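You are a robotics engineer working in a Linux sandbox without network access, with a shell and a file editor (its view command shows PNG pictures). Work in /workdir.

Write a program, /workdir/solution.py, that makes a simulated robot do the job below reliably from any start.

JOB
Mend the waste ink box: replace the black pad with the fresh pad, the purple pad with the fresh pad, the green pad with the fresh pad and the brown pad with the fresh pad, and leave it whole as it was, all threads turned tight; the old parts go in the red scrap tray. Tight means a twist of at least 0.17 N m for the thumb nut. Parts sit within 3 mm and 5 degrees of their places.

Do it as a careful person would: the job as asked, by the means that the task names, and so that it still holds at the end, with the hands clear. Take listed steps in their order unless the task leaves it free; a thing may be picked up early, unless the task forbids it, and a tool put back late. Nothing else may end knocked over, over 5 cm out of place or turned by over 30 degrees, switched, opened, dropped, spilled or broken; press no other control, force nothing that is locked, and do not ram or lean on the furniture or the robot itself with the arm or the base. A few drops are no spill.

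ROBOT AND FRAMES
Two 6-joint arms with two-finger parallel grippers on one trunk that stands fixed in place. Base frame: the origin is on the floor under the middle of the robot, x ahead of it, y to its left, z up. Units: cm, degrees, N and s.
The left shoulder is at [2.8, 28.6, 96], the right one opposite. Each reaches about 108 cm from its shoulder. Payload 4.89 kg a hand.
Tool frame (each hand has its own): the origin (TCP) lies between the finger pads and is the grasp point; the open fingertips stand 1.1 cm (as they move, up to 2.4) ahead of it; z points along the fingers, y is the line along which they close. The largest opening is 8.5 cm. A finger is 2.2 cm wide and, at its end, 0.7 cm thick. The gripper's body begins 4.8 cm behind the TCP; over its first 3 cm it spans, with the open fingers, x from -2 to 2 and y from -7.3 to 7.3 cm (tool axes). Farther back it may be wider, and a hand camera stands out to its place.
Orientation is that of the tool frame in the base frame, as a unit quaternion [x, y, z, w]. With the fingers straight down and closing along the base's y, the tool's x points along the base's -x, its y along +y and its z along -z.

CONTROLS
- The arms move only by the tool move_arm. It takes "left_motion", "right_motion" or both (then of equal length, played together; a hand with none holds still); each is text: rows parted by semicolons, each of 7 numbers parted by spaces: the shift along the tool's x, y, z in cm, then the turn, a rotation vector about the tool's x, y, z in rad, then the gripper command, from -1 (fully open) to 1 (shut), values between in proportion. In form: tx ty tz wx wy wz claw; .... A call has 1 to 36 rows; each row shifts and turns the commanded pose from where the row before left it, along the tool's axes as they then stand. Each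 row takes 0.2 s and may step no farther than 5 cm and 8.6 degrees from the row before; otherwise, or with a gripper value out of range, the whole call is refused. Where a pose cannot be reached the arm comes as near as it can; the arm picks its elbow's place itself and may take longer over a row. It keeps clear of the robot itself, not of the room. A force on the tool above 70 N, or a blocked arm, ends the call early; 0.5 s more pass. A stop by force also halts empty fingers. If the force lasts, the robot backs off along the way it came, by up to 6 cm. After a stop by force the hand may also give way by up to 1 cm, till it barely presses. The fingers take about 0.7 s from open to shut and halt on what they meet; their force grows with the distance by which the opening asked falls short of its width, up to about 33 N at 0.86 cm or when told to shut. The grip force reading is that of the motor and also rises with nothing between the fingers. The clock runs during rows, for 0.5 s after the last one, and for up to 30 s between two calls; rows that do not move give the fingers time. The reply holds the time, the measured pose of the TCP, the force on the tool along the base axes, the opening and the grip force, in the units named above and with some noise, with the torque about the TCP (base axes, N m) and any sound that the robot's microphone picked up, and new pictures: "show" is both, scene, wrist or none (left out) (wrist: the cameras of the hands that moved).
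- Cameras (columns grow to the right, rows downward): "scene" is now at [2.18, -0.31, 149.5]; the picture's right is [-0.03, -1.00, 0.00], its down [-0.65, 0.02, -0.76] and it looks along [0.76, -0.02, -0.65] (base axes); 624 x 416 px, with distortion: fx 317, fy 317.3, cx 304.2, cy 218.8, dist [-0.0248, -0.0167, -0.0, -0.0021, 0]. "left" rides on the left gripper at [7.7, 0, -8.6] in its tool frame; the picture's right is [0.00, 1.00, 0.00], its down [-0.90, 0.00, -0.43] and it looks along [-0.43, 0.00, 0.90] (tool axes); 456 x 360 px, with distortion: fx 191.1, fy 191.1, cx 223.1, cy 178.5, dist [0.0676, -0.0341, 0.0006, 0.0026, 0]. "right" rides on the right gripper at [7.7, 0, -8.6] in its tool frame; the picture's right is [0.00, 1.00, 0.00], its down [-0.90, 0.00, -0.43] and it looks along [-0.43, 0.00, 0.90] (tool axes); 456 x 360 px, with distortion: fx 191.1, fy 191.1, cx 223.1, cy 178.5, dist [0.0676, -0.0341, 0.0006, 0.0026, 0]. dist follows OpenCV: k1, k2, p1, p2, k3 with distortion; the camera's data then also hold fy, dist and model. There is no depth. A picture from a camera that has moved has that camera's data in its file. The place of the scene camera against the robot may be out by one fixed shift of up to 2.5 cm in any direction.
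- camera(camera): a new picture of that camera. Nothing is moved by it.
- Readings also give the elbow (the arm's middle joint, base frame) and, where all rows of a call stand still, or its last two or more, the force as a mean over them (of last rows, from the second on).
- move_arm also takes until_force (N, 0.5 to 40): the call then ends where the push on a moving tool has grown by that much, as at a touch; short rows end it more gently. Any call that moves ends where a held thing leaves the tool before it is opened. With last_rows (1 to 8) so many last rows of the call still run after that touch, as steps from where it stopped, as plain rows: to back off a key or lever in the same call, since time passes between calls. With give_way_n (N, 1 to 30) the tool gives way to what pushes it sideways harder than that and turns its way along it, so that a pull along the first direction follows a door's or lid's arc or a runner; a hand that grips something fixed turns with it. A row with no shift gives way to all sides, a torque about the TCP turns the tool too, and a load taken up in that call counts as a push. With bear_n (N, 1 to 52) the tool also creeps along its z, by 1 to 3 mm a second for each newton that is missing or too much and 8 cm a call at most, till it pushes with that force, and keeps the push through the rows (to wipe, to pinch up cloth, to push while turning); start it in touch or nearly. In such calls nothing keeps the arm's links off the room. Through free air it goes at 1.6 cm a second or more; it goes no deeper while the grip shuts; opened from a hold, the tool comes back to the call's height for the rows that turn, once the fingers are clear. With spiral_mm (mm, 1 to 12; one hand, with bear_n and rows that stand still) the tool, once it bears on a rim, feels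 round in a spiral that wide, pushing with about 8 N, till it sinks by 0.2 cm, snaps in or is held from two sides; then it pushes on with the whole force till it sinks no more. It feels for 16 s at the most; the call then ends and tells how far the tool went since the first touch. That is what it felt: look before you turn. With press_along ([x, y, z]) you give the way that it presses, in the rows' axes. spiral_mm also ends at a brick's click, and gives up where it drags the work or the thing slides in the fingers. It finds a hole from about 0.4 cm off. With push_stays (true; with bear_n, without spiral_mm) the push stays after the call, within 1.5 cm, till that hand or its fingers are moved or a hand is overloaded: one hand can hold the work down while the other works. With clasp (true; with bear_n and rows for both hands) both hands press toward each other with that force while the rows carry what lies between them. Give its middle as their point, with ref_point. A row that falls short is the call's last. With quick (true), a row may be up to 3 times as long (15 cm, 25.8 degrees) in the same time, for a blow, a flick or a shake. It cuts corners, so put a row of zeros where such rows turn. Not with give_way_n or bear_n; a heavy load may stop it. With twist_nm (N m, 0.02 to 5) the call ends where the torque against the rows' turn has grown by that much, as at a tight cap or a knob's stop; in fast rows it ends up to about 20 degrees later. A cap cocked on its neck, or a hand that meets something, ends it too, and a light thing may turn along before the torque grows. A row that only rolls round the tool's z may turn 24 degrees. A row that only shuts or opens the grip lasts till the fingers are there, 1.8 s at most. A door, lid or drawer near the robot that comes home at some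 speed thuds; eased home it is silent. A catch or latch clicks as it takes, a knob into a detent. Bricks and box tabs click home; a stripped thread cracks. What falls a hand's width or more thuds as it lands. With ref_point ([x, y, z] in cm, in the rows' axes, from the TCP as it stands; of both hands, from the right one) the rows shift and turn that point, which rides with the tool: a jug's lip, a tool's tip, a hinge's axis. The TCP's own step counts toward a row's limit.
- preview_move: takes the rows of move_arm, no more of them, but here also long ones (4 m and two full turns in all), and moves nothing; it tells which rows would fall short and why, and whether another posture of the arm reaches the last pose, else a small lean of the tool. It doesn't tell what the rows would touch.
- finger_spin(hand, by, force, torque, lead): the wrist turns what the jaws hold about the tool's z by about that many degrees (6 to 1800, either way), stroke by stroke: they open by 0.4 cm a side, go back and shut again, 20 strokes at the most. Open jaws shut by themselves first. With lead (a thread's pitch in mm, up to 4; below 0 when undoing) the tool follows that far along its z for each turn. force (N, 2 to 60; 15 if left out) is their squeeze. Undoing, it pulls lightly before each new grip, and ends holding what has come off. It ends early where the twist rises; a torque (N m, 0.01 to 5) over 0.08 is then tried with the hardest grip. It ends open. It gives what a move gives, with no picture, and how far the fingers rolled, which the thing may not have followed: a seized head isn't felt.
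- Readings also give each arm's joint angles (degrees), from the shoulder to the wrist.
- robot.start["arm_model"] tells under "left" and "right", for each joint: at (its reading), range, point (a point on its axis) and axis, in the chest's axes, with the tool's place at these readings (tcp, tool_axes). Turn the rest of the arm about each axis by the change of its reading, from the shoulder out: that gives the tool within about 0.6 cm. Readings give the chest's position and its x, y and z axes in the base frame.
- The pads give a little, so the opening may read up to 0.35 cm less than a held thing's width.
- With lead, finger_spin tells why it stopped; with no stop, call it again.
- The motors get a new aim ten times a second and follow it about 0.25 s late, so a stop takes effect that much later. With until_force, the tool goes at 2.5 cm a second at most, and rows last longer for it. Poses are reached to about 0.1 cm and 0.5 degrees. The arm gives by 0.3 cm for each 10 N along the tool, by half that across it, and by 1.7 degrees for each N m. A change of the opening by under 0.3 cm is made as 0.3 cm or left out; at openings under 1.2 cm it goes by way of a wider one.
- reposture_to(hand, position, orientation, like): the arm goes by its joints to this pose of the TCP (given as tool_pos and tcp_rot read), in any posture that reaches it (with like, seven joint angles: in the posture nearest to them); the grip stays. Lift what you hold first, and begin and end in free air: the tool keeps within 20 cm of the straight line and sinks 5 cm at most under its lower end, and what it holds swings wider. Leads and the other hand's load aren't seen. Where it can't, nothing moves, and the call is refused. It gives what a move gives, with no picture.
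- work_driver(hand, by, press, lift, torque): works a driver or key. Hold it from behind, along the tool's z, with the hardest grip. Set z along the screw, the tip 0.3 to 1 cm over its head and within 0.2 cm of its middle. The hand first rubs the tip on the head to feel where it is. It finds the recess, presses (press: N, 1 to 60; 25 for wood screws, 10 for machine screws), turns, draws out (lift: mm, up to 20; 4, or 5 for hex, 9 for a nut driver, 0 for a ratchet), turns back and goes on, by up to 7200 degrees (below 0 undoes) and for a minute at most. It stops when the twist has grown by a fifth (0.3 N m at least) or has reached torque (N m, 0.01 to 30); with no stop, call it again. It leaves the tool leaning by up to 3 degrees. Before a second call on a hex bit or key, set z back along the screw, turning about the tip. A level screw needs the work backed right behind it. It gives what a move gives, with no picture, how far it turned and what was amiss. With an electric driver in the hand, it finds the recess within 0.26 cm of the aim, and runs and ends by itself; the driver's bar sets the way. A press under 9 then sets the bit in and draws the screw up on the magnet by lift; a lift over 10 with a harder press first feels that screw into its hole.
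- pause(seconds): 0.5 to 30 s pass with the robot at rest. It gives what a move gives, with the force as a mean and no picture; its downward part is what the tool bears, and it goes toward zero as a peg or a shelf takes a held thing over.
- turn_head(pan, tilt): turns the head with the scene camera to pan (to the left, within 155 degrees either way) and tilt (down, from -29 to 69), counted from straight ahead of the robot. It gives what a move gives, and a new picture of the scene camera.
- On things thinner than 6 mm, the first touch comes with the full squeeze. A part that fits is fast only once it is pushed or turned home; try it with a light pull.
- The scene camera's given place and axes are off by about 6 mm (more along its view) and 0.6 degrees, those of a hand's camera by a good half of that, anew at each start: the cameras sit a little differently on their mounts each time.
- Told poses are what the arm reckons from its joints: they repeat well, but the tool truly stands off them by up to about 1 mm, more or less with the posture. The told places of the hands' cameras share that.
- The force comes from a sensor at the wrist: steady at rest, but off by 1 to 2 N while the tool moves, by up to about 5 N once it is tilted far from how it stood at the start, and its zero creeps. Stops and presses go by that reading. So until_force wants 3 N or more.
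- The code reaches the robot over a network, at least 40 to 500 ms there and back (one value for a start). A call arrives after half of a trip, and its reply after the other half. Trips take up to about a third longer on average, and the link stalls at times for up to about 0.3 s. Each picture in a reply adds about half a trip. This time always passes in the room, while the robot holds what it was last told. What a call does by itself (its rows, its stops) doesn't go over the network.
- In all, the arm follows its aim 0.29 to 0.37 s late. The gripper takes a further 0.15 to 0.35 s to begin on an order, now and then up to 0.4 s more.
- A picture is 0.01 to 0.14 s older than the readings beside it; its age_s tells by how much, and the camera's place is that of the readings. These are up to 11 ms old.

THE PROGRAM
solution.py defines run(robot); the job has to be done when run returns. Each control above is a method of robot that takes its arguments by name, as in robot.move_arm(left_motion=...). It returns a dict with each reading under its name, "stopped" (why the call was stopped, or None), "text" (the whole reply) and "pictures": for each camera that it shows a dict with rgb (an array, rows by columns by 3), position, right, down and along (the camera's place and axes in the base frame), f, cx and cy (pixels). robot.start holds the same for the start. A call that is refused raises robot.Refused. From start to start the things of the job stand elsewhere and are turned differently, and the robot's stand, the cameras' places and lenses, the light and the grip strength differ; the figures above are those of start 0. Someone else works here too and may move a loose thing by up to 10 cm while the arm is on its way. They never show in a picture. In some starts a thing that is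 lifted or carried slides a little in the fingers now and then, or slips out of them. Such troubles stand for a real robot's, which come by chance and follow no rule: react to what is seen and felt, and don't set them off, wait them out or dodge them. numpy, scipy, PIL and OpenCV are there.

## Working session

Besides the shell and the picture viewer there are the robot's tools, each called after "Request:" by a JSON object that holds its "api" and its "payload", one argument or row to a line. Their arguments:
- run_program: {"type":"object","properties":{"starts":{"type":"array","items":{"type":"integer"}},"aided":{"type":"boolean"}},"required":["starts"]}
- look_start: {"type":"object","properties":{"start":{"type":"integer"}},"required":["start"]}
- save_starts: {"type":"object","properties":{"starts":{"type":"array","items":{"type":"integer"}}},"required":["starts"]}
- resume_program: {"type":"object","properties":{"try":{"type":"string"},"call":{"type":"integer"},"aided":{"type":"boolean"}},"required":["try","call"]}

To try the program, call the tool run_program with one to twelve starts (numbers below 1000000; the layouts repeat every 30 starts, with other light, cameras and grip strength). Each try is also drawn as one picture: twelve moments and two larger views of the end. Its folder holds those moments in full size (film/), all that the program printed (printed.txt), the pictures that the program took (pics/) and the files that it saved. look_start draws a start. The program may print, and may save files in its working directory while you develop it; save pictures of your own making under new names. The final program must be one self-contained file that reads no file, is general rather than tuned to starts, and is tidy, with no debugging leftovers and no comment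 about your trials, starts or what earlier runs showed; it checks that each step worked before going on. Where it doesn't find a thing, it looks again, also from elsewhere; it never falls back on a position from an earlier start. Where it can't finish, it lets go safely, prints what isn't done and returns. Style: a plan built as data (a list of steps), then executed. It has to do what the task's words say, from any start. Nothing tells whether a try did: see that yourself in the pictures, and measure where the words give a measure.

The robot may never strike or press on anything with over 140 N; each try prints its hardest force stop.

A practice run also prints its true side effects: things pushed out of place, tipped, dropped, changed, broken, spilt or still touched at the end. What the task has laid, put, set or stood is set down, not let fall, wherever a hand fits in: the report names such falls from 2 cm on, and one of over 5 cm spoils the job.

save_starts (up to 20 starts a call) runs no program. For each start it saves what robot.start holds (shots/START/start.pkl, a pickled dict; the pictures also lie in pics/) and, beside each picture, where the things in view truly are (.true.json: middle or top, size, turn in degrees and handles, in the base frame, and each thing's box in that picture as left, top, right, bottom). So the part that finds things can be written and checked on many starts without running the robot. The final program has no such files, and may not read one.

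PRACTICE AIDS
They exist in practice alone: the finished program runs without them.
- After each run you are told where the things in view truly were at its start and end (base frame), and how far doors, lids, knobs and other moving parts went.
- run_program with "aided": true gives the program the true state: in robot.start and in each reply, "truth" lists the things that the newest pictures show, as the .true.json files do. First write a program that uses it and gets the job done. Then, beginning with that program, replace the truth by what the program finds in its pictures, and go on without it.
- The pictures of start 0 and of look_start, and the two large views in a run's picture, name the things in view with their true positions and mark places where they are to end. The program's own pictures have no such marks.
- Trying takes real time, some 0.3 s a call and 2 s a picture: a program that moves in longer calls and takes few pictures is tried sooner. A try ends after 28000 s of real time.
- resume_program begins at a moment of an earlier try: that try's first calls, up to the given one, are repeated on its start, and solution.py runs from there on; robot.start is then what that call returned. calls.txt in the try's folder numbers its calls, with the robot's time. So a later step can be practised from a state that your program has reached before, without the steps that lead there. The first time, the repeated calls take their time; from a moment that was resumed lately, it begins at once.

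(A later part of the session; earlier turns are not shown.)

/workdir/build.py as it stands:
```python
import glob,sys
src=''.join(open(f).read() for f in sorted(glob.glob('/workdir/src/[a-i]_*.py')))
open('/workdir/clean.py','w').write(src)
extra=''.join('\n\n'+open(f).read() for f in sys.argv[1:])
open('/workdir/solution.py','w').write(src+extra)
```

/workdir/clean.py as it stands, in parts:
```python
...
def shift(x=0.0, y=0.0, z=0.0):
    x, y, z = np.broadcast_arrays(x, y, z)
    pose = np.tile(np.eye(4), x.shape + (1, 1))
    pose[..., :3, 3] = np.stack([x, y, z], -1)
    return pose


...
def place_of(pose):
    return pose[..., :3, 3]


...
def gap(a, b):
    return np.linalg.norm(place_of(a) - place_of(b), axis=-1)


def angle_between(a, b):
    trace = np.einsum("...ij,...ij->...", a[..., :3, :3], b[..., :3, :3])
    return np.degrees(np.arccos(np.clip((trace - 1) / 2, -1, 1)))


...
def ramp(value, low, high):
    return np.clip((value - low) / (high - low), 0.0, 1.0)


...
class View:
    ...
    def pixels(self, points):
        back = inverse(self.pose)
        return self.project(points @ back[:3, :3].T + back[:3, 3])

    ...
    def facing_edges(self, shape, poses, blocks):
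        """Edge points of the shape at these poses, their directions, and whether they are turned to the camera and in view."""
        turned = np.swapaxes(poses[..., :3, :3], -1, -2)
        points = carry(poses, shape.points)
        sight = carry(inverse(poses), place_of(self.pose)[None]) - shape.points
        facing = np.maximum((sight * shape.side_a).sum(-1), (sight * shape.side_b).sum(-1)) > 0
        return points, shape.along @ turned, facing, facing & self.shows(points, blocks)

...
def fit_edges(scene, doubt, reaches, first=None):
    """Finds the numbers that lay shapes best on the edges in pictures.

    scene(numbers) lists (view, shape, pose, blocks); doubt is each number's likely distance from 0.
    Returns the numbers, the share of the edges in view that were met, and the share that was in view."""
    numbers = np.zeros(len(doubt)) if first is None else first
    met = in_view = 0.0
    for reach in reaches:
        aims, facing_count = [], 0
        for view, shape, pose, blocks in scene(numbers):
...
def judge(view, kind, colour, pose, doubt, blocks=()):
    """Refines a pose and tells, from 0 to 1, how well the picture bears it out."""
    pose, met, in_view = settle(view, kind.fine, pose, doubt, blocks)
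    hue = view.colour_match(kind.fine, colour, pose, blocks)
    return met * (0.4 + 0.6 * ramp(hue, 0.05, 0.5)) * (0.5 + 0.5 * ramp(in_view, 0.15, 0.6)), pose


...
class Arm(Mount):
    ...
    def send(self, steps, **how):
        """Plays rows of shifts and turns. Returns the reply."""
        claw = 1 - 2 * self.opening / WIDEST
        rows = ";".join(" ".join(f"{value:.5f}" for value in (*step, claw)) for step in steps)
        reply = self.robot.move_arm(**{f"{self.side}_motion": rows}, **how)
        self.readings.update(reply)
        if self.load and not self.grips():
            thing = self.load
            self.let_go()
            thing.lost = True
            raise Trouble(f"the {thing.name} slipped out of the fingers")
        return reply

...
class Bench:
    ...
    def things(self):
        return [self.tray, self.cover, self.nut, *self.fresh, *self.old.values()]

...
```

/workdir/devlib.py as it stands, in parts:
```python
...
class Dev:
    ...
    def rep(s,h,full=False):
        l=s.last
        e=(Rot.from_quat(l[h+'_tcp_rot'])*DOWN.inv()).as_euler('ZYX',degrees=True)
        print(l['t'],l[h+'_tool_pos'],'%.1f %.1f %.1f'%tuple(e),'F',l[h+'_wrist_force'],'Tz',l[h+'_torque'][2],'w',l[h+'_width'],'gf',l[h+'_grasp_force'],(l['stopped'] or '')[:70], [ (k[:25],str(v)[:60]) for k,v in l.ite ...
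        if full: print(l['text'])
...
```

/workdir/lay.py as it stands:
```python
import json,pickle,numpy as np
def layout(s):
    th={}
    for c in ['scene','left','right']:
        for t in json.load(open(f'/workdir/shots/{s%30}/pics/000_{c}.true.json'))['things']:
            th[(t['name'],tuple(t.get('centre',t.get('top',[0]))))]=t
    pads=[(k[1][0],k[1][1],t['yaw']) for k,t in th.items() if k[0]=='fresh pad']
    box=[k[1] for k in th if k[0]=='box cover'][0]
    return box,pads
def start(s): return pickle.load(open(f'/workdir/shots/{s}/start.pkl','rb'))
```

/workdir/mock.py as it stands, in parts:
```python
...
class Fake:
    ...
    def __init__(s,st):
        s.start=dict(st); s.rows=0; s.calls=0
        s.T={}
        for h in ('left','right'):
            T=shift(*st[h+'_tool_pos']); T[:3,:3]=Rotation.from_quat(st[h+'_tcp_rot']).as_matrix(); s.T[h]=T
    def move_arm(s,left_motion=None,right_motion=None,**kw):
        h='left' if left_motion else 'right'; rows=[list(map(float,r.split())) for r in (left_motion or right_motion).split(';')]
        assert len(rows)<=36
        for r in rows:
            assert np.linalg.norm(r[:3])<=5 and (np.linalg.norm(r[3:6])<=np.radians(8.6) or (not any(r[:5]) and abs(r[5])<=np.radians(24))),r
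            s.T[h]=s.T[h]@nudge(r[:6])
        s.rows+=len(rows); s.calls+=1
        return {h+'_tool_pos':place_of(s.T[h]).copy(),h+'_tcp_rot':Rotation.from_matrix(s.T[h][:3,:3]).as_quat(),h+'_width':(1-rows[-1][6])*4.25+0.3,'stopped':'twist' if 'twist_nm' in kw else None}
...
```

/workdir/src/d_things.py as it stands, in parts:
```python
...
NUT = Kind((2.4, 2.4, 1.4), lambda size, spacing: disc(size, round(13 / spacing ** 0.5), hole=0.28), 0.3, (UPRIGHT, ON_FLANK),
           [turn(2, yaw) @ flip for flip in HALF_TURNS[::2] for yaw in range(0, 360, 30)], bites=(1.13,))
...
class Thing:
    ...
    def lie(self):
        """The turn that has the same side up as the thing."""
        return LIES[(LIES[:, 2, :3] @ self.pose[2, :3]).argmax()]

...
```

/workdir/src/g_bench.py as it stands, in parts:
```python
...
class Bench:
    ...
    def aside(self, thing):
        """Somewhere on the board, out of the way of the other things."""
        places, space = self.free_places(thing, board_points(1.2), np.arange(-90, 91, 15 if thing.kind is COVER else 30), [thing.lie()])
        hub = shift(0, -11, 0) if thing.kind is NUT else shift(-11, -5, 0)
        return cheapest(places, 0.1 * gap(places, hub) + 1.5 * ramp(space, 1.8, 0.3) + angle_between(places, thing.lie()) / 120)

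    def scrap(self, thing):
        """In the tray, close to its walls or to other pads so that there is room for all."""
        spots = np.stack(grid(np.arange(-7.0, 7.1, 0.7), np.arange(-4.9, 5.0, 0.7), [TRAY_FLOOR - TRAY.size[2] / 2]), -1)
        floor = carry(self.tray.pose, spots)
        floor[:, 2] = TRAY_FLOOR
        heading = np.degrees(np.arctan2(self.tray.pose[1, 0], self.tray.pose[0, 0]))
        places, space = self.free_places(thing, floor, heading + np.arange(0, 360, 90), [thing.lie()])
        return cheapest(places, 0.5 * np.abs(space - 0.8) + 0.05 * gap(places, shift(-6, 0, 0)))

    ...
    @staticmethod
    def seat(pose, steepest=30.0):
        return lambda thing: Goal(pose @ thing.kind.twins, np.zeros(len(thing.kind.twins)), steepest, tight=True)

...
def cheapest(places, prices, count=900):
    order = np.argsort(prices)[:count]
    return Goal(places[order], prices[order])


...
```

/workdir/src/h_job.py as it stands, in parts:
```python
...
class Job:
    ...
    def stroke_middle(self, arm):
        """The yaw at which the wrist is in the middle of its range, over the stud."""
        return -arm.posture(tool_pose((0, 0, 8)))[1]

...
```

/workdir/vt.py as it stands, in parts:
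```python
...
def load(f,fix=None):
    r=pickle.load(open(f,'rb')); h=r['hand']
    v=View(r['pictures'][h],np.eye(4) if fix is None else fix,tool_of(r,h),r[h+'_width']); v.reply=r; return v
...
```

```bash
cd /workdir && sed -i 's/return -arm.posture(tool_pose((0, 0, 8)))\[1\]/return arm.posture(tool_pose((0, 0, 8)))[1]/' src/h_job.py && python3 build.py && python3 mock.py "range(30)"
```

```text
0 [87 -3] 9s cpu 351s sim R:yel(-8,-9)0 L:blu(2,17)7 R:bla(-10,-20)14 R:whi(0,5)14 R:pur(-3,-17)7 R:whi(0,2)7 R:gre(1,-20)0 R:whi(0,-2)21 R:bro(-6,-24)0 L:whi(0,-5)21 L:blu(0,0)14 R:yel(0,0)0
1 [ 82 -13] 10s cpu 333s sim R:yel(-8,-9)0 R:blu(0,22)7 R:bla(-10,-20)0 R:whi(0,5)0 R:pur(-6,-20)0 R:whi(0,2)7 R:gre(-3,-20)0 R:whi(0,-2)0 R:bro(1,-20)0 R:whi(0,-5)7 R:blu(0,0)7 R:yel(0,0)0
2 [87  2] 11s cpu 375s sim L:yel(-8,-9)0 L:blu(-11,14)7 L:bla(-10,-20)14 L:whi(0,5)0 L:pur(-6,-20)14 L:whi(0,2)7 R:gre(0,-17)7 L:whi(0,-2)7 R:bro(0,-20)7 L*whi(-10,-2)0 L:whi(0,-5)14 L:blu(0,0)7 L:yel(0,0)0
3 [82 -8] 9s cpu 335s sim R:yel(-12,-9)0 R:blu(-10,8)0 R:bla(-10,-20)0 R:whi(0,5)0 R:pur(-6,-20)0 R:whi(0,2)0 R:gre(-3,-20)0 R:whi(0,-2)7 R:bro(1,-20)0 R:whi(0,-5)28 R:blu(0,0)0 R:yel(0,0)0
4 [ 77 -13] 9s cpu 332s sim R:yel(-8,-9)0 R:blu(-8,16)0 R:bla(-10,-20)0 R:whi(0,5)0 R:pur(-6,-20)0 R:whi(0,2)0 R:gre(-3,-20)0 R:whi(0,-2)0 R:bro(1,-20)0 R:whi(0,-5)7 R:blu(0,0)0 R:yel(0,0)0
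5 [87 -3] 9s cpu 348s sim R:yel(-8,-9)0 R:blu(-11,22)14 R:bla(-10,-20)14 R:whi(0,5)14 R:pur(-3,-17)7 R:whi(0,2)7 R:gre(1,-20)0 R:whi(0,-2)14 R:bro(-6,-24)0 L:whi(0,-5)21 R:blu(0,0)14 R:yel(0,0)0
6 [87 -3] 9s cpu 341s sim R:yel(-8,-9)0 R:blu(-11,22)14 R:bla(-10,-20)14 R:whi(0,5)14 R:pur(-3,-17)7 R:whi(0,2)7 R:gre(1,-20)0 R:whi(0,-2)14 R:bro(-6,-24)0 L:whi(0,-5)21 R:blu(0,0)14 R:yel(0,0)0
7 [77  2] 10s cpu 362s sim L:yel(-8,-9)0 L:blu(-2,17)0 L:bla(-6,-17)0 L:whi(0,5)0 L:pur(-6,-20)0 L:whi(0,2)0 L:gre(-1,-20)7 L:whi(0,-2)0 L:bro(-7,-25)7 L*whi(-10,-2)0 L:whi(0,-5)0 L:blu(0,0)0 L:yel(0,0)0
8 [82 -3] 9s cpu 350s sim R:yel(-8,-9)0 R:blu(-10,2)0 R:bla(-6,-17)0 R:whi(0,5)14 R:pur(-1,-20)0 R:whi(0,2)14 R:gre(3,-20)0 L:whi(0,-2)7 R:bro(-5,-24)0 L:whi(0,-5)7 R:blu(0,0)0 R:yel(0,0)0
9 [87  2] 9s cpu 351s sim L:yel(-8,-9)0 L:blu(-11,10)7 L:bla(-10,-20)14 L:whi(0,5)0 L:pur(-6,-20)14 L:whi(0,2)7 R:gre(0,-17)7 L:whi(0,-2)7 R:bro(0,-20)7 L:whi(0,-5)14 L:blu(0,0)7 L:yel(0,0)0
10 [87 -8] 9s cpu 332s sim R:yel(-8,-9)0 R:blu(-6,17)7 R:bla(-10,-20)7 R:whi(0,5)7 R:pur(-6,-20)0 R:whi(0,2)0 R:gre(-3,-20)0 R:whi(0,-2)7 R:bro(1,-20)0 R:whi(0,-5)14 R:blu(0,0)7 R:yel(0,0)0
11 [82 -3] 10s cpu 362s sim R:yel(-8,-9)0 R:blu(-10,9)0 R:bla(-6,-17)0 R:whi(0,5)0 R:pur(-1,-20)0 R:whi(0,2)0 R:gre(3,-20)0 R:whi(0,-2)14 R:bro(-5,-24)0 L*whi(-10,-2)0 R:whi(0,-5)0 R:blu(0,0)0 R:yel(0,0)0
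12 [77  7] 9s cpu 336s sim L:yel(-8,-9)0 L:blu(-11,1)0 L:bla(-6,-17)0 L:whi(0,5)0 L:pur(-1,-20)0 L:whi(0,2)0 L:gre(-6,-25)0 L:whi(0,-2)0 L:bro(2,-20)7 L:whi(0,-5)0 L:blu(0,0)0 L:yel(0,0)0
13 [87 -8] 10s cpu 362s sim R:yel(-8,-9)0 R:blu(-11,14)7 R:bla(-10,-20)7 R:whi(0,5)7 R:pur(-6,-20)0 R:whi(0,2)7 R:gre(-3,-20)0 R:whi(0,-2)7 R:bro(1,-20)0 L*whi(-10,-2)0 R:whi(0,-5)0 R:blu(0,0)0 R:yel(0,0)0
14 [77  7] 9s cpu 338s sim L:yel(-8,-9)0 L:blu(-2,20)7 L:bla(-6,-17)0 L:whi(0,5)0 L:pur(-1,-20)0 L:whi(0,2)0 L:gre(-6,-25)0 L:whi(0,-2)0 L:bro(2,-20)7 L:whi(0,-5)0 L:blu(0,0)0 L:yel(0,0)0
15 [82 -8] 9s cpu 334s sim R:yel(-8,-9)0 R:blu(1,19)14 R:bla(-10,-20)0 R:whi(0,5)0 R:pur(-6,-20)0 R:whi(0,2)0 R:gre(-3,-20)0 R:whi(0,-2)0 R:bro(1,-20)0 R:whi(0,-5)14 R:blu(0,0)14 R:yel(0,0)0
16 [ 87 -13] 10s cpu 359s sim R:yel(-8,-9)0 R:blu(-11,1)0 R:bla(-10,-20)0 R:whi(0,5)0 R:pur(-6,-20)0 R:whi(0,2)0 R:gre(-3,-20)0 R:whi(0,-2)21 R:bro(1,-20)0 L*whi(-10,14)0 R:whi(0,-5)0 R:blu(0,0)0 R:yel(0,0)0
17 [82  2] 9s cpu 343s sim L:yel(-8,-9)0 L:blu(-10,2)0 L:bla(-6,-17)7 L:whi(0,5)0 L:pur(-7,-20)7 L:whi(0,2)0 L:gre(-1,-20)14 L:whi(0,-2)0 R:bro(3,-20)0 L:whi(0,-5)0 L:blu(0,0)0 L:yel(0,0)0
18 [77  7] 9s cpu 338s sim L:yel(-8,-9)0 L:blu(-7,11)0 L:bla(-6,-17)0 L:whi(0,5)0 L:pur(-1,-20)0 L:whi(0,2)0 L:gre(-6,-25)0 L:whi(0,-2)0 L:bro(2,-20)7 L:whi(0,-5)7 L:blu(0,0)0 L:yel(0,0)0
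19 [82  2] 9s cpu 356s sim L:yel(-8,-9)0 L:blu(-5,17)0 L:bla(-6,-17)7 L:whi(0,5)0 L:pur(-7,-20)7 L:whi(0,2)0 L:gre(-1,-20)14 L:whi(0,-2)0 R:bro(3,-20)0 L:whi(0,-5)14 L:blu(0,0)0 L:yel(0,0)0
20 [82  2] 9s cpu 347s sim L:yel(-8,-9)0 L:blu(-6,14)0 L:bla(-6,-17)7 L:whi(0,5)0 L:pur(-7,-20)7 L:whi(0,2)0 L:gre(-1,-20)14 L:whi(0,-2)0 R:bro(3,-20)0 L:whi(0,-5)0 L:blu(0,0)0 L:yel(0,0)0
21 [77 -8] 9s cpu 329s sim R:yel(-8,-9)0 R:blu(2,16)0 R:bla(-10,-20)0 R:whi(0,5)0 R:pur(-6,-20)0 R:whi(0,2)0 R:gre(-3,-20)0 R:whi(0,-2)0 R:bro(1,-20)0 R:whi(0,-5)7 R:blu(0,0)0 R:yel(0,0)0
22 [82  2] 9s cpu 342s sim L:yel(-8,-9)0 L:blu(2,22)0 L:bla(-6,-17)7 L:whi(0,5)0 L:pur(-7,-20)7 L:whi(0,2)0 L:gre(-1,-20)14 L:whi(0,-2)0 R:bro(3,-20)0 L:whi(0,-5)0 L:blu(0,0)0 L:yel(0,0)0
23 [87  2] 9s cpu 355s sim L:yel(-8,-9)0 L:blu(-11,20)7 L:bla(-10,-20)14 L:whi(0,5)0 L:pur(-6,-20)14 L:whi(0,2)7 R:gre(0,-17)7 L:whi(0,-2)7 R:bro(0,-20)7 L:whi(0,-5)21 L:blu(0,0)7 L:yel(0,0)0
24 [87 -8] 9s cpu 332s sim R:yel(-8,-9)0 R:blu(-11,1)0 R:bla(-10,-20)7 R:whi(0,5)7 R:pur(-6,-20)0 R:whi(0,2)0 R:gre(-3,-20)0 R:whi(0,-2)14 R:bro(1,-20)0 R:whi(0,-5)14 R:blu(0,0)0 R:yel(0,0)0
25 [87 -3] 10s cpu 361s sim R:yel(-8,-9)0 R:blu(-10,2)7 R:bla(-10,-20)14 R:whi(0,5)14 R:pur(-3,-17)7 L:whi(0,2)14 R:gre(1,-20)0 L:whi(0,-2)14 R:bro(-6,-24)0 L:whi(0,-5)21 R:blu(0,0)7 R:yel(0,0)0
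26 [77 -8] 10s cpu 332s sim R:yel(-12,-1)0 R:blu(-10,15)0 R:bla(-10,-20)0 R:whi(0,5)0 R:pur(-6,-20)0 R:whi(0,2)0 R:gre(-3,-20)0 R:whi(0,-2)0 R:bro(1,-20)0 R:whi(0,-5)7 R:blu(0,0)0 R:yel(0,0)0
27 [87  2] 9s cpu 351s sim L:yel(-8,-9)0 L:blu(-11,1)7 L:bla(-10,-20)14 L:whi(0,5)0 L:pur(-6,-20)14 L:whi(0,2)7 R:gre(0,-17)7 L:whi(0,-2)14 R:bro(0,-20)7 L:whi(0,-5)14 L:blu(0,0)7 L:yel(0,0)0
28 [87  2] 10s cpu 352s sim L:yel(-8,-9)0 L:blu(0,14)7 L:bla(-10,-20)14 L:whi(0,5)0 L:pur(-6,-20)14 L:whi(0,2)7 R:gre(0,-17)7 L:whi(0,-2)7 R:bro(0,-20)7 L:whi(0,-5)14 L:blu(0,0)7 L:yel(0,0)0
29 [82  2] 8s cpu 33s sim L:yel(-8,-9)0 FAIL take the cover off: no hand can move the cover
```

```bash
cd /workdir && python3 - <<'EOF'
p='src/g_bench.py'; s=open(p).read()
old=s[s.index("        hub = shift(0, -11, 0) if"):s.index("    def scrap(self")]
new='''        hub, wanted = (shift(0, -11, 0), 1.0) if thing.kind is NUT else (shift(-11, -5, 0), 1.8)
        return cheapest(places, 0.12 * gap(places, hub) + 1.5 * ramp(space, wanted, 0.3) + angle_between(places, thing.lie()) / 240)

'''
s=s.replace(old,new)
s=s.replace("def seat(pose, steepest=30.0)","def seat(pose, steepest=23.0)")
open(p,'w').write(s)
EOF
cat > spy.py <<'EOF'
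import pickle, time, traceback
class Spy:
    def __init__(s, robot):
        s.robot, s.start, s.Refused, s.n = robot, robot.start, robot.Refused, 0
        s.f = open('log.pkl', 'wb'); pickle.dump(('start', {}, robot.start), s.f); s.t = 0
    def __getattr__(s, name):
        def call(**kw):
            r = getattr(s.robot, name)(**kw); s.n += 1; s.t = r.get('t', s.t)
            pickle.dump((name, kw, r), s.f); s.f.flush()
            return r
        return call
_run, _carry = run, Job.carry_out
def _carry_out(self, step):
    ok = _carry(self, step)
    if not ok or 'scrap' not in step.aim: print('%s@%d/%.0f' % (step.aim.split()[0] if ok else 'FAILED ' + step.aim, self.robot.n, self.robot.t), end=' ')
    return ok
Job.carry_out = _carry_out
def run(robot):
    try: _run(Spy(robot))
    except Exception: print(traceback.format_exc()[-1200:])
EOF
python3 build.py spy.py && (python3 mock.py "range(0,15)" 1 | cut -c1-260 > tmp/m1.txt & python3 mock.py "range(15,30)" 1 | cut -c1-260 > tmp/m2.txt; wait; cat tmp/m1.txt tmp/m2.txt)
```

```text
0 [87 -3] 11s cpu 395s sim R:yel(-7,-9)0 L:blu(2,19)7 R:bla(-6,-17)0 R:whi(0,-2)0 R:pur(-1,-20)7 R:whi(0,2)14 R:gre(3,-20)14 L:whi(0,5)7 R:bro(-5,-24)0 L*whi(-10,-2)45 R:whi(0,-5)0 L:blu(0,0)14 R:yel(0,0)0
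1 [ 82 -13] 11s cpu 34s sim R:yel(-7,-9)0 FAIL take the cover off: no hand can move the cover
2 [87  2] 11s cpu 407s sim L:yel(-7,-9)0 L:blu(-7,26)7 L:bla(-10,-20)14 L:whi(0,2)7 L:pur(-6,-20)14 L:whi(0,5)0 R:gre(0,-17)7 L*whi(-10,-0)45 L:whi(0,-2)7 R:bro(0,-20)7 L*whi(-10,-2)45 L:whi(0,-5)14 L:blu(0,0)7 L:yel(0,0)0
3 [82 -8] 10s cpu 360s sim R:yel(0,-11)0 R:blu(-11,7)0 R:bla(-10,-20)0 R:whi(0,-5)7 R:pur(-6,-20)0 R:whi(0,5)7 R:gre(-3,-20)0 L:whi(0,2)7 R:bro(1,-20)0 R*whi(-10,-4)45 R:whi(0,-2)0 R:blu(0,0)0 R:yel(0,0)0
4 [ 77 -13] 10s cpu 356s sim R:yel(-7,-9)0 R:blu(-4,21)7 R:bla(-10,-20)0 R:whi(0,2)0 R:pur(-6,-20)0 R:whi(0,5)0 R:gre(-3,-20)0 R*whi(-10,-2)0 R:whi(0,-5)0 R:bro(1,-20)0 R:whi(0,-2)0 R:blu(0,0)0 R:yel(0,0)0
5 [87 -3] 10s cpu 373s sim R:yel(-7,-9)0 R:blu(-11,22)14 R:bla(-6,-17)0 R:whi(0,-5)7 R:pur(-1,-20)0 R:whi(0,-2)21 R:gre(3,-20)14 L:whi(0,5)7 R:bro(-5,-24)7 R*whi(-10,2)45 R:whi(0,2)7 R:blu(0,0)14 R:yel(0,0)0
6 [87 -3] 9s cpu 340s sim R:yel(-7,-9)0 R:blu(-11,22)14 R:bla(-6,-17)0 R:whi(0,-2)0 R:pur(-1,-20)0 R:whi(0,-5)0 R:gre(3,-20)7 R:whi(0,2)14 R:bro(-5,-24)14 L:whi(0,5)7 R:blu(0,0)14 R:yel(0,0)0
7 [77  2] 9s cpu 338s sim L:yel(-7,-9)0 L:blu(0,14)0 L:bla(-6,-17)0 L:whi(0,2)0 L:pur(-6,-20)0 L:whi(0,-2)0 L:gre(-1,-20)7 L:whi(0,-5)7 L:bro(-7,-25)7 L:whi(0,5)7 L:blu(0,0)0 L:yel(0,0)0
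8 [82 -3] 10s cpu 367s sim R:yel(-7,-9)0 R:blu(-10,2)0 R:bla(-6,-17)0 R:whi(0,-5)14 R:pur(-1,-20)0 R:whi(0,-2)14 R:gre(3,-20)0 L:whi(0,5)0 R:bro(-5,-24)0 R*whi(-10,14)35 R:whi(0,2)0 R:blu(0,0)0 R:yel(0,0)0
9 [87  2] 11s cpu 392s sim L:yel(-7,-9)0 L:blu(-11,10)7 L:bla(-10,-20)14 L:whi(0,2)7 L:pur(-6,-20)14 L:whi(0,-2)7 R:gre(0,-17)7 L*whi(-10,-2)45 L:whi(0,-5)14 L:bro(-8,-24)21 L*whi(-10,-0)45 L:whi(0,5)0 L:blu(0,0)7 L:yel(0,0)0
10 [87 -8] 17s cpu 421s sim R:yel(-7,-9)0 R:blu(-2,26)28 R:bla(-10,-20)7 R:whi(0,5)7 R:pur(-6,-20)0 R:whi(0,-2)7 R:gre(-3,-20)0 R*whi(-10,2)45 R:whi(0,2)0 R:bro(1,-20)0 R*whi(-10,-2)45 R:whi(0,-5)0 L*blu(-10,2)0 R:blu(0,0)0 R:yel(0,0)0
11 [82 -3] 11s cpu 389s sim R:yel(-7,-9)0 R:blu(-11,14)0 R:bla(-6,-17)0 R:whi(0,-2)14 R:pur(-1,-20)0 R:whi(0,-5)14 R:gre(3,-20)0 R*whi(-10,-0)45 R:whi(0,2)0 R:bro(-5,-24)0 L*whi(-10,2)0 R:whi(0,5)0 R:blu(0,0)0 R:yel(0,0)0
12 [77  7] 11s cpu 383s sim L:yel(-7,-9)0 L:blu(-11,1)0 L:bla(-6,-17)0 L:whi(0,2)0 L:pur(-1,-20)0 L:whi(0,-2)0 L:gre(-6,-25)0 L*whi(-10,14)45 L:whi(0,5)0 L:bro(2,-20)7 L*whi(-10,14)45 L:whi(0,-5)0 L:blu(0,0)0 L:yel(0,0)0
13 [87 -8] 10s cpu 368s sim R:yel(-7,-9)0 R:blu(-11,8)0 R:bla(-10,-20)7 R:whi(0,5)7 R:pur(-6,-20)0 R:whi(0,-2)14 R:gre(-3,-20)0 L:whi(0,2)14 R:bro(1,-20)0 R*whi(-10,-4)45 R:whi(0,-5)0 R:blu(0,0)0 R:yel(0,0)0
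14 [77  7] 9s cpu 337s sim L:yel(0,-11)0 L:blu(-2,20)7 L:bla(-6,-17)0 L:whi(0,-2)0 L:pur(-1,-20)0 L:whi(0,5)0 L:gre(-6,-25)0 L:whi(0,2)0 L:bro(2,-20)7 L:whi(0,-5)0 L:blu(0,0)0 L:yel(0,0)0
15 [82 -8] 11s cpu 34s sim R:yel(-7,-9)0 FAIL take the cover off: no hand can move the cover
16 [ 87 -13] 11s cpu 389s sim R:yel(-7,-9)0 R:blu(-11,1)0 R:bla(-10,-20)0 R:whi(0,2)21 R:pur(-6,-20)0 L:whi(0,5)21 R:gre(-3,-20)0 R*whi(-10,12)45 R:whi(0,-5)0 R:bro(1,-20)0 R*whi(-10,14)45 R:whi(0,-2)0 R:blu(0,0)0 R:yel(0,0)0
17 [82  2] 10s cpu 373s sim L:yel(-7,-9)0 L:blu(-11,22)28 L:bla(-6,-17)7 L:whi(0,2)0 L:pur(-7,-20)7 L:whi(0,-5)0 L:gre(-1,-20)14 L:whi(0,5)0 R:bro(3,-20)0 L*whi(-10,-0)45 L:whi(0,-2)0 L:blu(0,0)0 L:yel(0,0)0
18 [77  7] 9s cpu 340s sim L:yel(-7,-9)0 L:blu(-6,14)0 L:bla(-6,-17)0 L:whi(0,-5)0 L:pur(-1,-20)0 L:whi(0,-2)0 L:gre(-6,-25)0 L:whi(0,5)0 L:bro(2,-20)7 L:whi(0,2)0 L:blu(0,0)0 L:yel(0,0)0
19 [82  2] 10s cpu 379s sim L:yel(-7,-9)0 L:blu(-7,14)0 L:bla(-6,-17)7 L:whi(0,5)7 L:pur(-7,-20)7 L:whi(0,-2)0 L:gre(-1,-20)14 L:whi(0,2)14 R:bro(3,-20)0 L*whi(-10,-2)35 L:whi(0,-5)0 L:blu(0,0)0 L:yel(0,0)0
20 [82  2] 10s cpu 371s sim L:yel(-7,-10)0 L:blu(-2,15)0 L:bla(-6,-17)7 L:whi(0,5)0 L:pur(-7,-20)7 L:whi(0,-2)0 L:gre(-1,-20)14 L:whi(0,-5)7 R:bro(3,-20)0 L*whi(-10,2)45 L:whi(0,2)0 L:blu(0,0)0 L:yel(0,0)0
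21 [77 -8] 10s cpu 356s sim R:yel(-7,-9)0 R:blu(-11,10)0 R:bla(-10,-20)0 R:whi(0,-2)0 R:pur(-6,-20)0 R:whi(0,2)0 R:gre(-3,-20)0 R:whi(0,5)0 R:bro(1,-20)0 R*whi(-10,-2)45 R:whi(0,-5)0 R:blu(0,0)0 R:yel(0,0)0
22 [82  2] 11s cpu 367s sim L:yel(-7,-9)0 L:blu(0,23)0 L:bla(-6,-17)7 L:whi(0,5)0 L:pur(-7,-20)7 L:whi(0,2)0 L:gre(-1,-20)14 L:whi(0,-2)7 R:bro(3,-20)0 L*whi(-10,-2)45 L:whi(0,-5)0 L:blu(0,0)0 L:yel(0,0)0
23 [87  2] 12s cpu 405s sim L:yel(-7,-9)0 L:blu(-7,25)0 L:bla(-10,-20)14 L:whi(0,-5)14 L:pur(-6,-20)14 L:whi(0,2)0 L:gre(-3,-19)21 L*whi(-10,4)45 L:whi(0,5)0 R:bro(3,-20)7 L*whi(-10,-0)45 L:whi(0,-2)7 L:blu(0,0)7 L:yel(0,0)0
24 [87 -8] 10s cpu 362s sim R:yel(-7,-9)0 R:blu(0,23)21 R:bla(-10,-20)0 R:whi(0,2)7 R:pur(-6,-20)0 R:whi(0,-2)7 R:gre(0,-17)7 R:whi(0,5)14 R:bro(0,-20)0 R*whi(-10,-2)45 R:whi(0,-5)0 R:blu(0,0)21 R:yel(0,0)0
25 [87 -3] 10s cpu 374s sim R:yel(-7,-9)0 R:blu(-10,2)7 R:bla(-10,-20)14 R:whi(0,5)14 R:pur(-3,-17)0 L:whi(0,-2)14 R:gre(1,-20)0 R*whi(-10,14)45 R:whi(0,-5)0 R:bro(-6,-24)7 L:whi(0,2)14 R:blu(0,0)7 R:yel(0,0)0
26 [77 -8] 9s cpu 325s sim R:yel(0,-11)0 R:blu(-10,11)0 R:bla(-10,-20)0 R:whi(0,2)0 R:pur(-6,-20)0 R:whi(0,5)0 R:gre(-3,-20)0 R:whi(0,-5)0 R:bro(1,-20)0 R:whi(0,-2)7 R:blu(0,0)0 R:yel(0,0)0
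27 [87  2] 9s cpu 354s sim L:yel(-7,-9)0 L:blu(-8,16)7 L:bla(-10,-20)14 L:whi(0,2)7 L:pur(-6,-20)14 L:whi(0,5)0 R:gre(0,-17)7 L:whi(0,-2)14 R:bro(0,-20)7 L:whi(0,-5)14 L:blu(0,0)7 L:yel(0,0)0
28 [87  2] 11s cpu 33s sim L:yel(-7,-9)0 FAIL take the cover off: no hand can move the cover
29 [82  2] 11s cpu 33s sim L:yel(-7,-9)0 FAIL take the cover off: no hand can move the cover
```

Request:
{"api": "run_program", "payload": {
  "starts": [0,2,7,16],
  "aided": true
}}

```text
start 0: the program ran to its end; ended at 678 s after 302 calls; force stops 0; side effects: none; picture: runs/010_start0/film.png
truly, at the start (base frame, cm): fresh pad middle [84.0, 24.5, 76.5], turned -76.0 degrees; fresh pad middle [79.8, 9.5, 76.5], turned -15.0 degrees; fresh pad middle [81.5, 18.0, 76.5], turned 90.0 degrees; fresh pad middle [78.9, 1.5, 76.5], turned 2.0 degrees; box cover middle [86.7, -3.0, 78.2], turned -90.0 degrees; thumb nut middle [86.7, -3.0, 80.0], turned -90.0 degrees; red scrap tray top [83.2, -24.0, 75.0], turned -90.0 degrees; scrap tray middle [83.2, -24.0, 76.0], turned -90.0 degrees
truly, at the end (base frame, cm): box cover middle [86.8, -3.0, 78.2], turned -91.0 degrees; thumb nut middle [86.7, -3.0, 80.0], turned -156.0 degrees; black pad middle [77.2, -22.8, 76.9], turned 180.0 degrees; purple pad middle [80.8, -22.8, 76.9], turned -180.0 degrees; green pad middle [84.2, -22.7, 76.9], turned -180.0 degrees; brown pad middle [87.7, -22.7, 76.9], turned -180.0 degrees; red scrap tray top [83.2, -24.0, 75.0], turned -90.0 degrees
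truly, parts that move: control panel turns from 0 (shut) to 72 (open) degrees: 57 at the start, 57 to 57 on the way, 57 at the end; output tray slides from 0 (shut) to 160 (open) mm: 160 at the start, 160 to 160 on the way, 160 at the end
find@5/11 measure@18/36 measure@27/58 find@29/63 take@88/198 take@102/235 tell@104/240 fit@133/302 fit@159/353 fit@186/423 fit@213/480 put@226/506 screw@301/674 take@302/678 The box is mended.

start 2: the program ran to its end; ended at 627 s after 222 calls; force stops 0; side effects: none; picture: runs/010_start2/film.png
truly, at the start (base frame, cm): fresh pad middle [89.7, 29.3, 76.5], turned -23.0 degrees; fresh pad middle [77.6, 26.5, 76.5], turned 84.0 degrees; fresh pad middle [77.6, 4.7, 76.5], turned -168.0 degrees; fresh pad middle [90.8, 15.9, 76.5], turned 89.0 degrees; box cover middle [86.7, 2.0, 78.2], turned -90.0 degrees; thumb nut middle [86.7, 2.0, 80.0], turned -90.0 degrees; red scrap tray top [83.2, -19.0, 75.0], turned -90.0 degrees; scrap tray middle [83.2, -19.0, 76.0], turned -90.0 degrees; grey job board middle [83.2, 2.0, 74.7], turned -90.0 degrees; waste ink box middle [86.7, 2.0, 77.6], turned -90.0 degrees
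truly, at the end (base frame, cm): fresh pad middle [89.7, 29.3, 76.5], turned -23.0 degrees; fresh pad middle [77.6, 26.5, 76.5], turned 84.0 degrees; fresh pad middle [77.6, 4.7, 76.5], turned -168.0 degrees; fresh pad middle [90.8, 15.9, 76.5], turned 89.0 degrees; box cover middle [80.9, 17.0, 75.6], turned -135.0 degrees; thumb nut middle [79.8, -5.6, 75.3], turned -136.0 degrees; black pad middle [86.8, 7.3, 76.9], turned -90.0 degrees; purple pad middle [86.8, 4.2, 76.9], turned -90.0 degrees; green pad middle [86.8, -0.2, 76.9], turned -90.0 degrees; brown pad middle [86.8, -3.3, 76.9], turned -90.0 degrees; red scrap tray top [83.2, -19.0, 75.0], turned -90.0 degrees
truly, parts that move: control panel turns from 0 (shut) to 72 (open) degrees: 57 at the start, 57 to 57 on the way, 57 at the end; output tray slides from 0 (shut) to 160 (open) mm: 160 at the start, 160 to 160 on the way, 160 at the end
find@5/9 measure@18/35 measure@27/56 find@29/61 take@88/196 take@103/238 tell@105/241 While trying to put the black pad in the scrap tray: the black pad can't be brought to its place
While trying to put the black pad in the scrap tray: the black pad can't be brought to its place
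While trying to put the black pad in the scrap tray: the black pad can't be brought to its place
While trying to put the black pad in the scrap tray: the black pad can't be brought to its place
While trying to put the black pad in the scrap tray: the black pad can't be brought to its place
FAILED put the black pad in the scrap tray@221/622 Not done: put the black pad in the scrap tray; fit a fresh pad in place of the black one; put the purple pad in the scrap tray; fit a fresh pad in place of the purple one; put the green pad in the scrap tray; fit a fresh pad in place of the green one; put the brown pad in the scrap tray; fit a fresh pad in place of the brown one; put the cover on; screw the thumb nut on tight.

start 7: the program ran to its end; ended at 811 s after 362 calls; force stops 0; side effects: none; picture: runs/010_start7/film.png
truly, at the start (base frame, cm): fresh pad middle [69.5, 0.8, 76.5], turned -154.0 degrees; fresh pad middle [81.1, 28.7, 76.5], turned -87.0 degrees; fresh pad middle [65.3, 13.6, 76.5], turned 74.0 degrees; fresh pad middle [66.3, 24.3, 76.5], turned -107.0 degrees; box cover middle [76.7, 2.0, 78.2], turned -90.0 degrees; thumb nut middle [76.7, 2.0, 80.0], turned -90.0 degrees; red scrap tray top [73.2, -19.0, 75.0], turned -90.0 degrees; scrap tray middle [73.2, -19.0, 76.0], turned -90.0 degrees; waste ink beaker middle [92.0, -41.5, 77.8], turned -90.0 degrees; grey job board middle [73.2, 2.0, 74.7], turned -90.0 degrees; waste ink box middle [76.7, 2.0, 77.6], turned -90.0 degrees; funnel middle [92.5, -21.5, 76.9], turned -70.0 degrees; waste ink box leaflet middle [91.5, 2.8, 87.2], turned -90.0 degrees
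truly, at the end (base frame, cm): box cover middle [76.8, 1.9, 78.2], turned -90.0 degrees; thumb nut middle [76.7, 1.9, 80.0], turned -121.0 degrees; black pad middle [73.5, -14.7, 76.9], turned -90.0 degrees; purple pad middle [68.8, -18.0, 76.9], turned 1.0 degrees; green pad middle [73.4, -19.8, 76.9], turned -90.0 degrees; brown pad middle [69.9, -23.3, 76.9], turned -90.0 degrees; red scrap tray top [73.2, -19.0, 75.0], turned -90.0 degrees; scrap tray middle [73.2, -19.0, 76.0], turned -90.0 degrees
truly, parts that move: mouse button slides from 0 (shut) to 1 (open) mm: -0 at the start, -0 to -0 on the way, -0 at the end; stop key slides from 0 (shut) to 1 (open) mm: -0 at the start, -0 to -0 on the way, -0 at the end; control panel turns from 0 (shut) to 72 (open) degrees: 57 at the start, 57 to 57 on the way, 57 at the end; output tray slides from 0 (shut) to 160 (open) mm: 160 at the start, 160 to 160 on the way, 160 at the end
find@5/8 measure@18/34 measure@27/56 find@29/61 take@88/194 take@101/230 tell@103/233 fit@129/290 fit@159/361 While trying to put the green pad in the scrap tray: the green pad doesn't go down into its place
fit@207/462 While trying to fit a fresh pad in place of the brown one: the fresh pad slipped out of the fingers
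fit@274/616 put@287/646 screw@361/807 take@362/811 The box is mended.

start 16: the program ran to its end; ended at 783 s after 333 calls; force stops 0; side effects: none; picture: runs/010_start16/film.png
truly, at the start (base frame, cm): fresh pad middle [75.9, -2.1, 76.5], turned 90.0 degrees; fresh pad middle [91.6, 2.4, 76.5], turned -16.0 degrees; fresh pad middle [87.5, 13.7, 76.5], turned -74.0 degrees; fresh pad middle [75.8, 9.2, 76.5], turned -82.0 degrees; box cover middle [86.7, -13.0, 78.2], turned -90.0 degrees; thumb nut middle [86.7, -13.0, 80.0], turned -90.0 degrees; red scrap tray top [83.2, -34.0, 75.0], turned -90.0 degrees; scrap tray middle [83.2, -34.0, 76.0], turned -90.0 degrees; grey job board middle [83.2, -13.0, 74.7], turned -90.0 degrees
truly, at the end (base frame, cm): fresh pad middle [86.8, -10.9, 76.9], turned 90.0 degrees; fresh pad middle [86.7, -15.3, 76.9], turned 90.0 degrees; fresh pad middle [86.8, -18.3, 76.9], turned -90.0 degrees; fresh pad middle [86.8, -7.7, 76.9], turned -91.0 degrees; box cover middle [86.7, -13.1, 78.2], turned -90.0 degrees; thumb nut middle [86.7, -13.0, 80.0], turned 176.0 degrees; black pad middle [77.2, -32.9, 76.9], turned -179.0 degrees; purple pad middle [80.8, -32.8, 76.9], turned -179.0 degrees; green pad middle [84.2, -32.8, 76.9], turned -179.0 degrees; brown pad middle [87.7, -32.7, 76.9], turned -179.0 degrees
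truly, parts that move: control panel turns from 0 (shut) to 72 (open) degrees: 57 at the start, 57 to 57 on the way, 57 at the end; output tray slides from 0 (shut) to 160 (open) mm: 160 at the start, 160 to 160 on the way, 160 at the end; start key slides from 0 (shut) to 1 (open) mm: -0 at the start, -0 to -0 on the way, -0 at the end; feed key slides from 0 (shut) to 1 (open) mm: -0 at the start, -0 to -0 on the way, -0 at the end; clean key slides from 0 (shut) to 1 (open) mm: -0 at the start, -0 to -0 on the way, -0 at the end; test key slides from 0 (shut) to 1 (open) mm: -0 at the start, -0 to -0 on the way, -0 at the end
find@5/9 measure@18/36 measure@27/59 find@29/64 take@88/208 take@101/246 tell@103/255 fit@131/319 fit@157/375 fit@183/433 fit@225/530 While trying to put the cover on: the cover doesn't go down into its place
put@258/606 screw@332/779 take@333/782 The box is mended.
```

View /workdir/runs/010_start0/film.png

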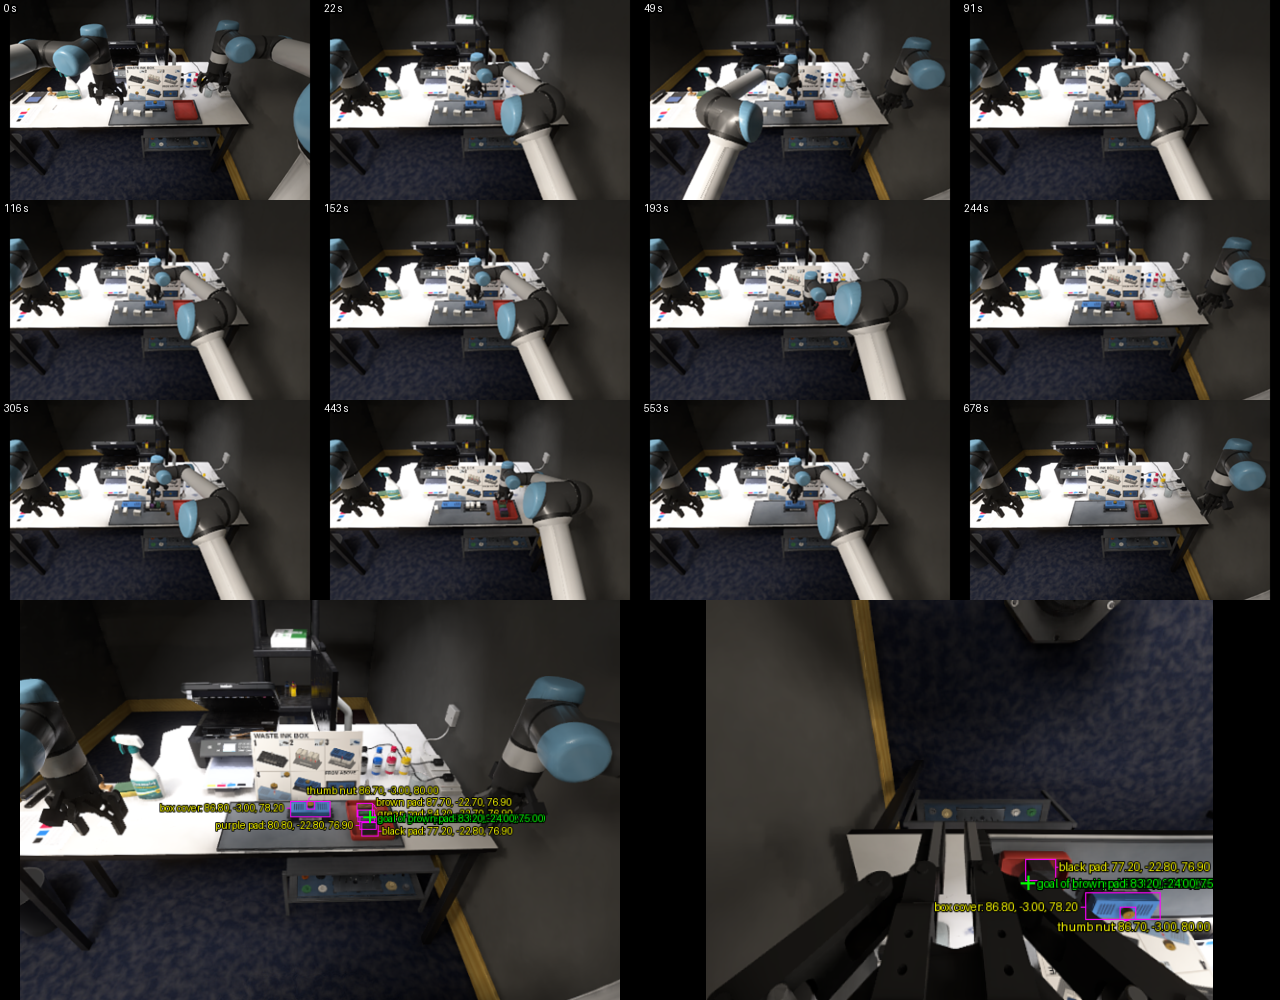

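```bash
cd /workdir && cat > rp.py <<'EOF'
# offline replay of a logged run, with the source that the run used (or the present one)
import sys,pickle,glob,types,numpy as np,cv2
def read(run):
    f=open(glob.glob(f'/workdir/runs/{run}/log.pkl')[0],'rb'); out=[]
    while True:
        try: out.append(pickle.load(f))
        except EOFError: return out
def source(run=None):
    src=open(f'/workdir/runs/{run}/solution.py').read().split('import pickle, time, traceback')[0] if run else open('/workdir/clean.py').read()
    m=types.ModuleType('sol'); sys.modules['sol']=m; exec(compile(src,'sol','exec'),m.__dict__); return m
class End(BaseException): pass
class Replay:
    class Refused(Exception): pass
    def __init__(s,log): s.log=log; s.n=0; s.start=log[0][2]; s.truth=[]
    def __getattr__(s,name):
        def call(**kw):
            s.n+=1
            if s.n>=len(s.log): raise End('end of log')
            nm,k,r=s.log[s.n]
            if nm!=name or set(k)!=set(kw): raise End(f'diverged at {s.n}: {nm} {list(k)} / {name} {list(kw)}')
            if r.get('pictures'): s.truth=r.get('truth',[])
            s.last=r
            return r
        return call
def brief(log,a,b):
    from scipy.spatial.transform import Rotation as R
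    for i in range(a,min(b+1,len(log))):
        nm,k,r=log[i]; h='left' if 'left_motion' in k else 'right'
        if nm!='move_arm': print(i,nm); continue
        rows=k[h+'_motion'].split(';'); e=(R.from_quat(r[h+'_tcp_rot'])*R.from_quat([0,1,0,0]).inv()).as_euler('ZYX',degrees=True)
        ex=[f'{a}={v}' for a,v in r.items() if not a.startswith(('left_','right_','chest','head')) and 'joints allow' not in a and a not in('t','text','pictures','stopped','truth')]
        print(i,'%.0f'%r['t'],h[0],len(rows),{a:v for a,v in k.items() if 'motion' not in a} or '',r[h+'_tool_pos'],'%.1f %.1f %.1f'%tuple(e),'F',r[h+'_wrist_force'],'Tz',r[h+'_torque'][2],'w %.2f/%.2f'%(r[h+'_width'],(1-float(rows[-1].split()[6]))*4.25),'gf',r[h+'_grasp_force'],(r['stopped'] or '')[:150],*ex)
def draw(m,v,items=(),s=2,crop=None,gamma=0.7):
    im=cv2.resize((255*(v.rgb[:,:,::-1]/255)**gamma).astype(np.uint8),None,fx=s,fy=s,interpolation=cv2.INTER_CUBIC)
    for shape,pose,blocks in items:
        p,a,f,seen=v.facing_edges(shape,pose,blocks)
        for q in v.pixels(p[seen]): cv2.circle(im,tuple(np.round((q+.5)*s*16-8).astype(int)),14,(0,255,0),-1,cv2.LINE_AA,4)
    if crop: im=im[crop[1]*s:crop[3]*s,crop[0]*s:crop[2]*s]
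    return im
def sheet(ims,cols,out='/workdir/tmp/a.png'):
    ims=list(ims)
    while len(ims)%cols: ims.append(ims[0]*0)
    cv2.imwrite(out,np.vstack([np.hstack(ims[i:i+cols]) for i in range(0,len(ims),cols)]))
def pics(log,ns,s=1.5,cols=3):
    ims=[]
    for n in ns:
        p=list(log[n][2]['pictures'].values())[0]
        im=cv2.resize((255*(np.asarray(p['rgb'])[:,:,::-1]/255)**.7).astype(np.uint8),(int(456*s),int(360*s)),interpolation=cv2.INTER_CUBIC); cv2.putText(im,str(n),(3,16),0,.6,(0,255,255),1); ims.append(im)
    sheet(ims,cols)
def trace(run,own=True,lo=0,hi=9999,show=(),quiet=False):
    log=read(run); m=source(run if own else None); rb=Replay(log); ims=[]; rec=[]
    review=m.Job.review; judge=m.judge; depth=[0]; notes=[]
    def j(view,kind,colour,pose,doubt,blocks=()):
        r=judge(view,kind,colour,pose,doubt,blocks)
        if sys._getframe(1).f_code.co_name=='review': notes.append((colour,r[0],r[1]))
        return r
    m.judge=j
    def err(view,colour,pose):
        name={'white':'fresh pad','blue':'box cover','yellow':'thumb nut','red':'scrap tray'}.get(colour,colour+' pad')
        p=m.place_of(view.mount.frame@pose); c=[np.array(t['centre']) for t in rb.truth if t['name']==name]
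        return min((p-x for x in c),key=np.linalg.norm) if c else np.full(3,np.nan)
    def rv(self,view,target=None):
        notes.clear(); was=[t for t in self.bench.things() if t.lost]
        r=review(self,view,target)
        for c,me,p in notes: rec.append((rb.n,c,me,err(view,c,p),target is not None and target.colour==c and m.gap(target.pose,p)<1))
        if lo<=rb.n<=hi and not quiet:
            print(rb.n,'moved' if r else '',' '.join('%s%s %.2f/%.2f'%('*' if target and target.colour==c and m.gap(target.pose,p)<1 else '',c[:3],me,np.linalg.norm(err(view,c,p))) for c,me,p in notes),
              *['LOST '+t.colour for t in self.bench.things() if t.lost],*['FOUND %s %.2f'%(t.colour,np.linalg.norm(err(view,t.colour,t.pose))) for t in was if not t.lost])
        if rb.n in show: ims.append(draw(m,view,[(t.kind.fine,t.pose,self.bench.blocks(t)) for t in self.bench.things() if t.pose is not None and not t.held]))
        if rb.n>hi: raise End('')
        return r
    m.Job.review=rv
    try: m.run(rb)
    except End as e: print(e)
    if ims: sheet(ims,2)
    return rec
EOF
python3 -c "
from rp import *
trace('010_start2',hi=130,show=(107,109))"
```

```text
29 moved  FOUND red 2.31 FOUND white 0.19 FOUND white 0.20 FOUND white 0.27 FOUND white 0.23
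83  whi 0.84/0.25
88  *yel 0.78/0.11 whi 0.83/0.22
90  *blu 0.90/0.14 yel 0.62/0.07 whi 0.71/0.16 whi 0.79/0.22
96 moved whi 0.80/0.19 whi 0.08/0.32
98  
103  *blu 0.92/0.12 whi 0.51/3.85
107 moved blu 0.86/0.09 whi 0.71/0.22 whi 0.17/3.86 *bla 0.38/0.12
109  blu 0.88/0.09 whi 0.77/0.13 *bla 0.35/0.13 LOST black
111 moved red 0.54/2.63 blu 0.91/0.07 yel 0.67/0.12 whi 0.72/0.13 whi 0.24/4.30 whi 0.68/0.21 FOUND black 26.44
114 moved bla 0.19/26.28
116 moved red 0.16/2.15 yel 0.66/0.23 *bla 0.06/34.22 LOST black
118 moved blu 0.93/0.13 yel 0.78/0.16 whi 0.83/0.18 whi 0.74/0.18 whi 0.68/0.26 whi 0.70/0.22 FOUND black 2.01
121  blu 0.89/0.09 whi 0.80/0.14 whi 0.78/0.21 *bla 0.20/2.24 LOST black
123 moved red 0.70/0.34 blu 0.90/0.07 yel 0.69/0.11 whi 0.71/0.12 whi 0.71/0.12 whi 0.75/0.19 whi 0.69/0.22 FOUND black 26.91
125  red 0.88/0.50 yel 0.63/0.14 *bla 0.13/26.80 LOST black
While trying to put the black pad in the scrap tray: the black pad can't be brought to its place
127 moved red 0.67/0.32 blu 0.89/0.07 yel 0.67/0.10 whi 0.72/0.12 whi 0.73/0.12 whi 0.74/0.20 whi 0.67/0.22 FOUND black 26.33
129  red 0.82/0.53 *bla 0.12/26.20 LOST black
```

```bash
cd /workdir && python3 -c "
from rp import *
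trace('010_start2',hi=112,show=(29,103,109,111),quiet=True)
log=read('010_start2')
for n in (29,90,96,98,103,105,107,111): print(n,[(t['centre'],t['yaw']) for t in log[n][2]['truth'] if t['name']=='fresh pad'])
"
```

```text
29 [([89.7, 29.3, 76.5], -23.0), ([77.6, 26.5, 76.5], 84.0), ([77.6, 4.7, 76.5], -168.0), ([90.8, 15.9, 76.5], 89.0)]
90 [([89.7, 29.3, 76.5], -23.0), ([77.6, 26.5, 76.5], 84.0), ([77.6, 4.7, 76.5], -168.0), ([90.8, 15.9, 76.5], 89.0)]
96 [([89.7, 29.3, 76.5], -23.0), ([77.6, 26.5, 76.5], 84.0), ([77.6, 4.7, 76.5], -168.0), ([90.8, 15.9, 76.5], 89.0)]
98 [([89.7, 29.3, 76.5], -23.0), ([77.6, 26.5, 76.5], 84.0), ([77.6, 4.7, 76.5], -168.0), ([90.8, 15.9, 76.5], 89.0)]
103 [([89.7, 29.3, 76.5], -23.0), ([77.6, 26.5, 76.5], 84.0), ([77.6, 4.7, 76.5], -168.0), ([90.8, 15.9, 76.5], 89.0)]
105 [([89.7, 29.3, 76.5], -23.0), ([77.6, 26.5, 76.5], 84.0), ([77.6, 4.7, 76.5], -168.0), ([90.8, 15.9, 76.5], 89.0)]
107 [([89.7, 29.3, 76.5], -23.0), ([77.6, 26.5, 76.5], 84.0), ([77.6, 4.7, 76.5], -168.0), ([90.8, 15.9, 76.5], 89.0)]
111 [([89.7, 29.3, 76.5], -23.0), ([77.6, 26.5, 76.5], 84.0), ([77.6, 4.7, 76.5], -168.0), ([90.8, 15.9, 76.5], 89.0)]
```

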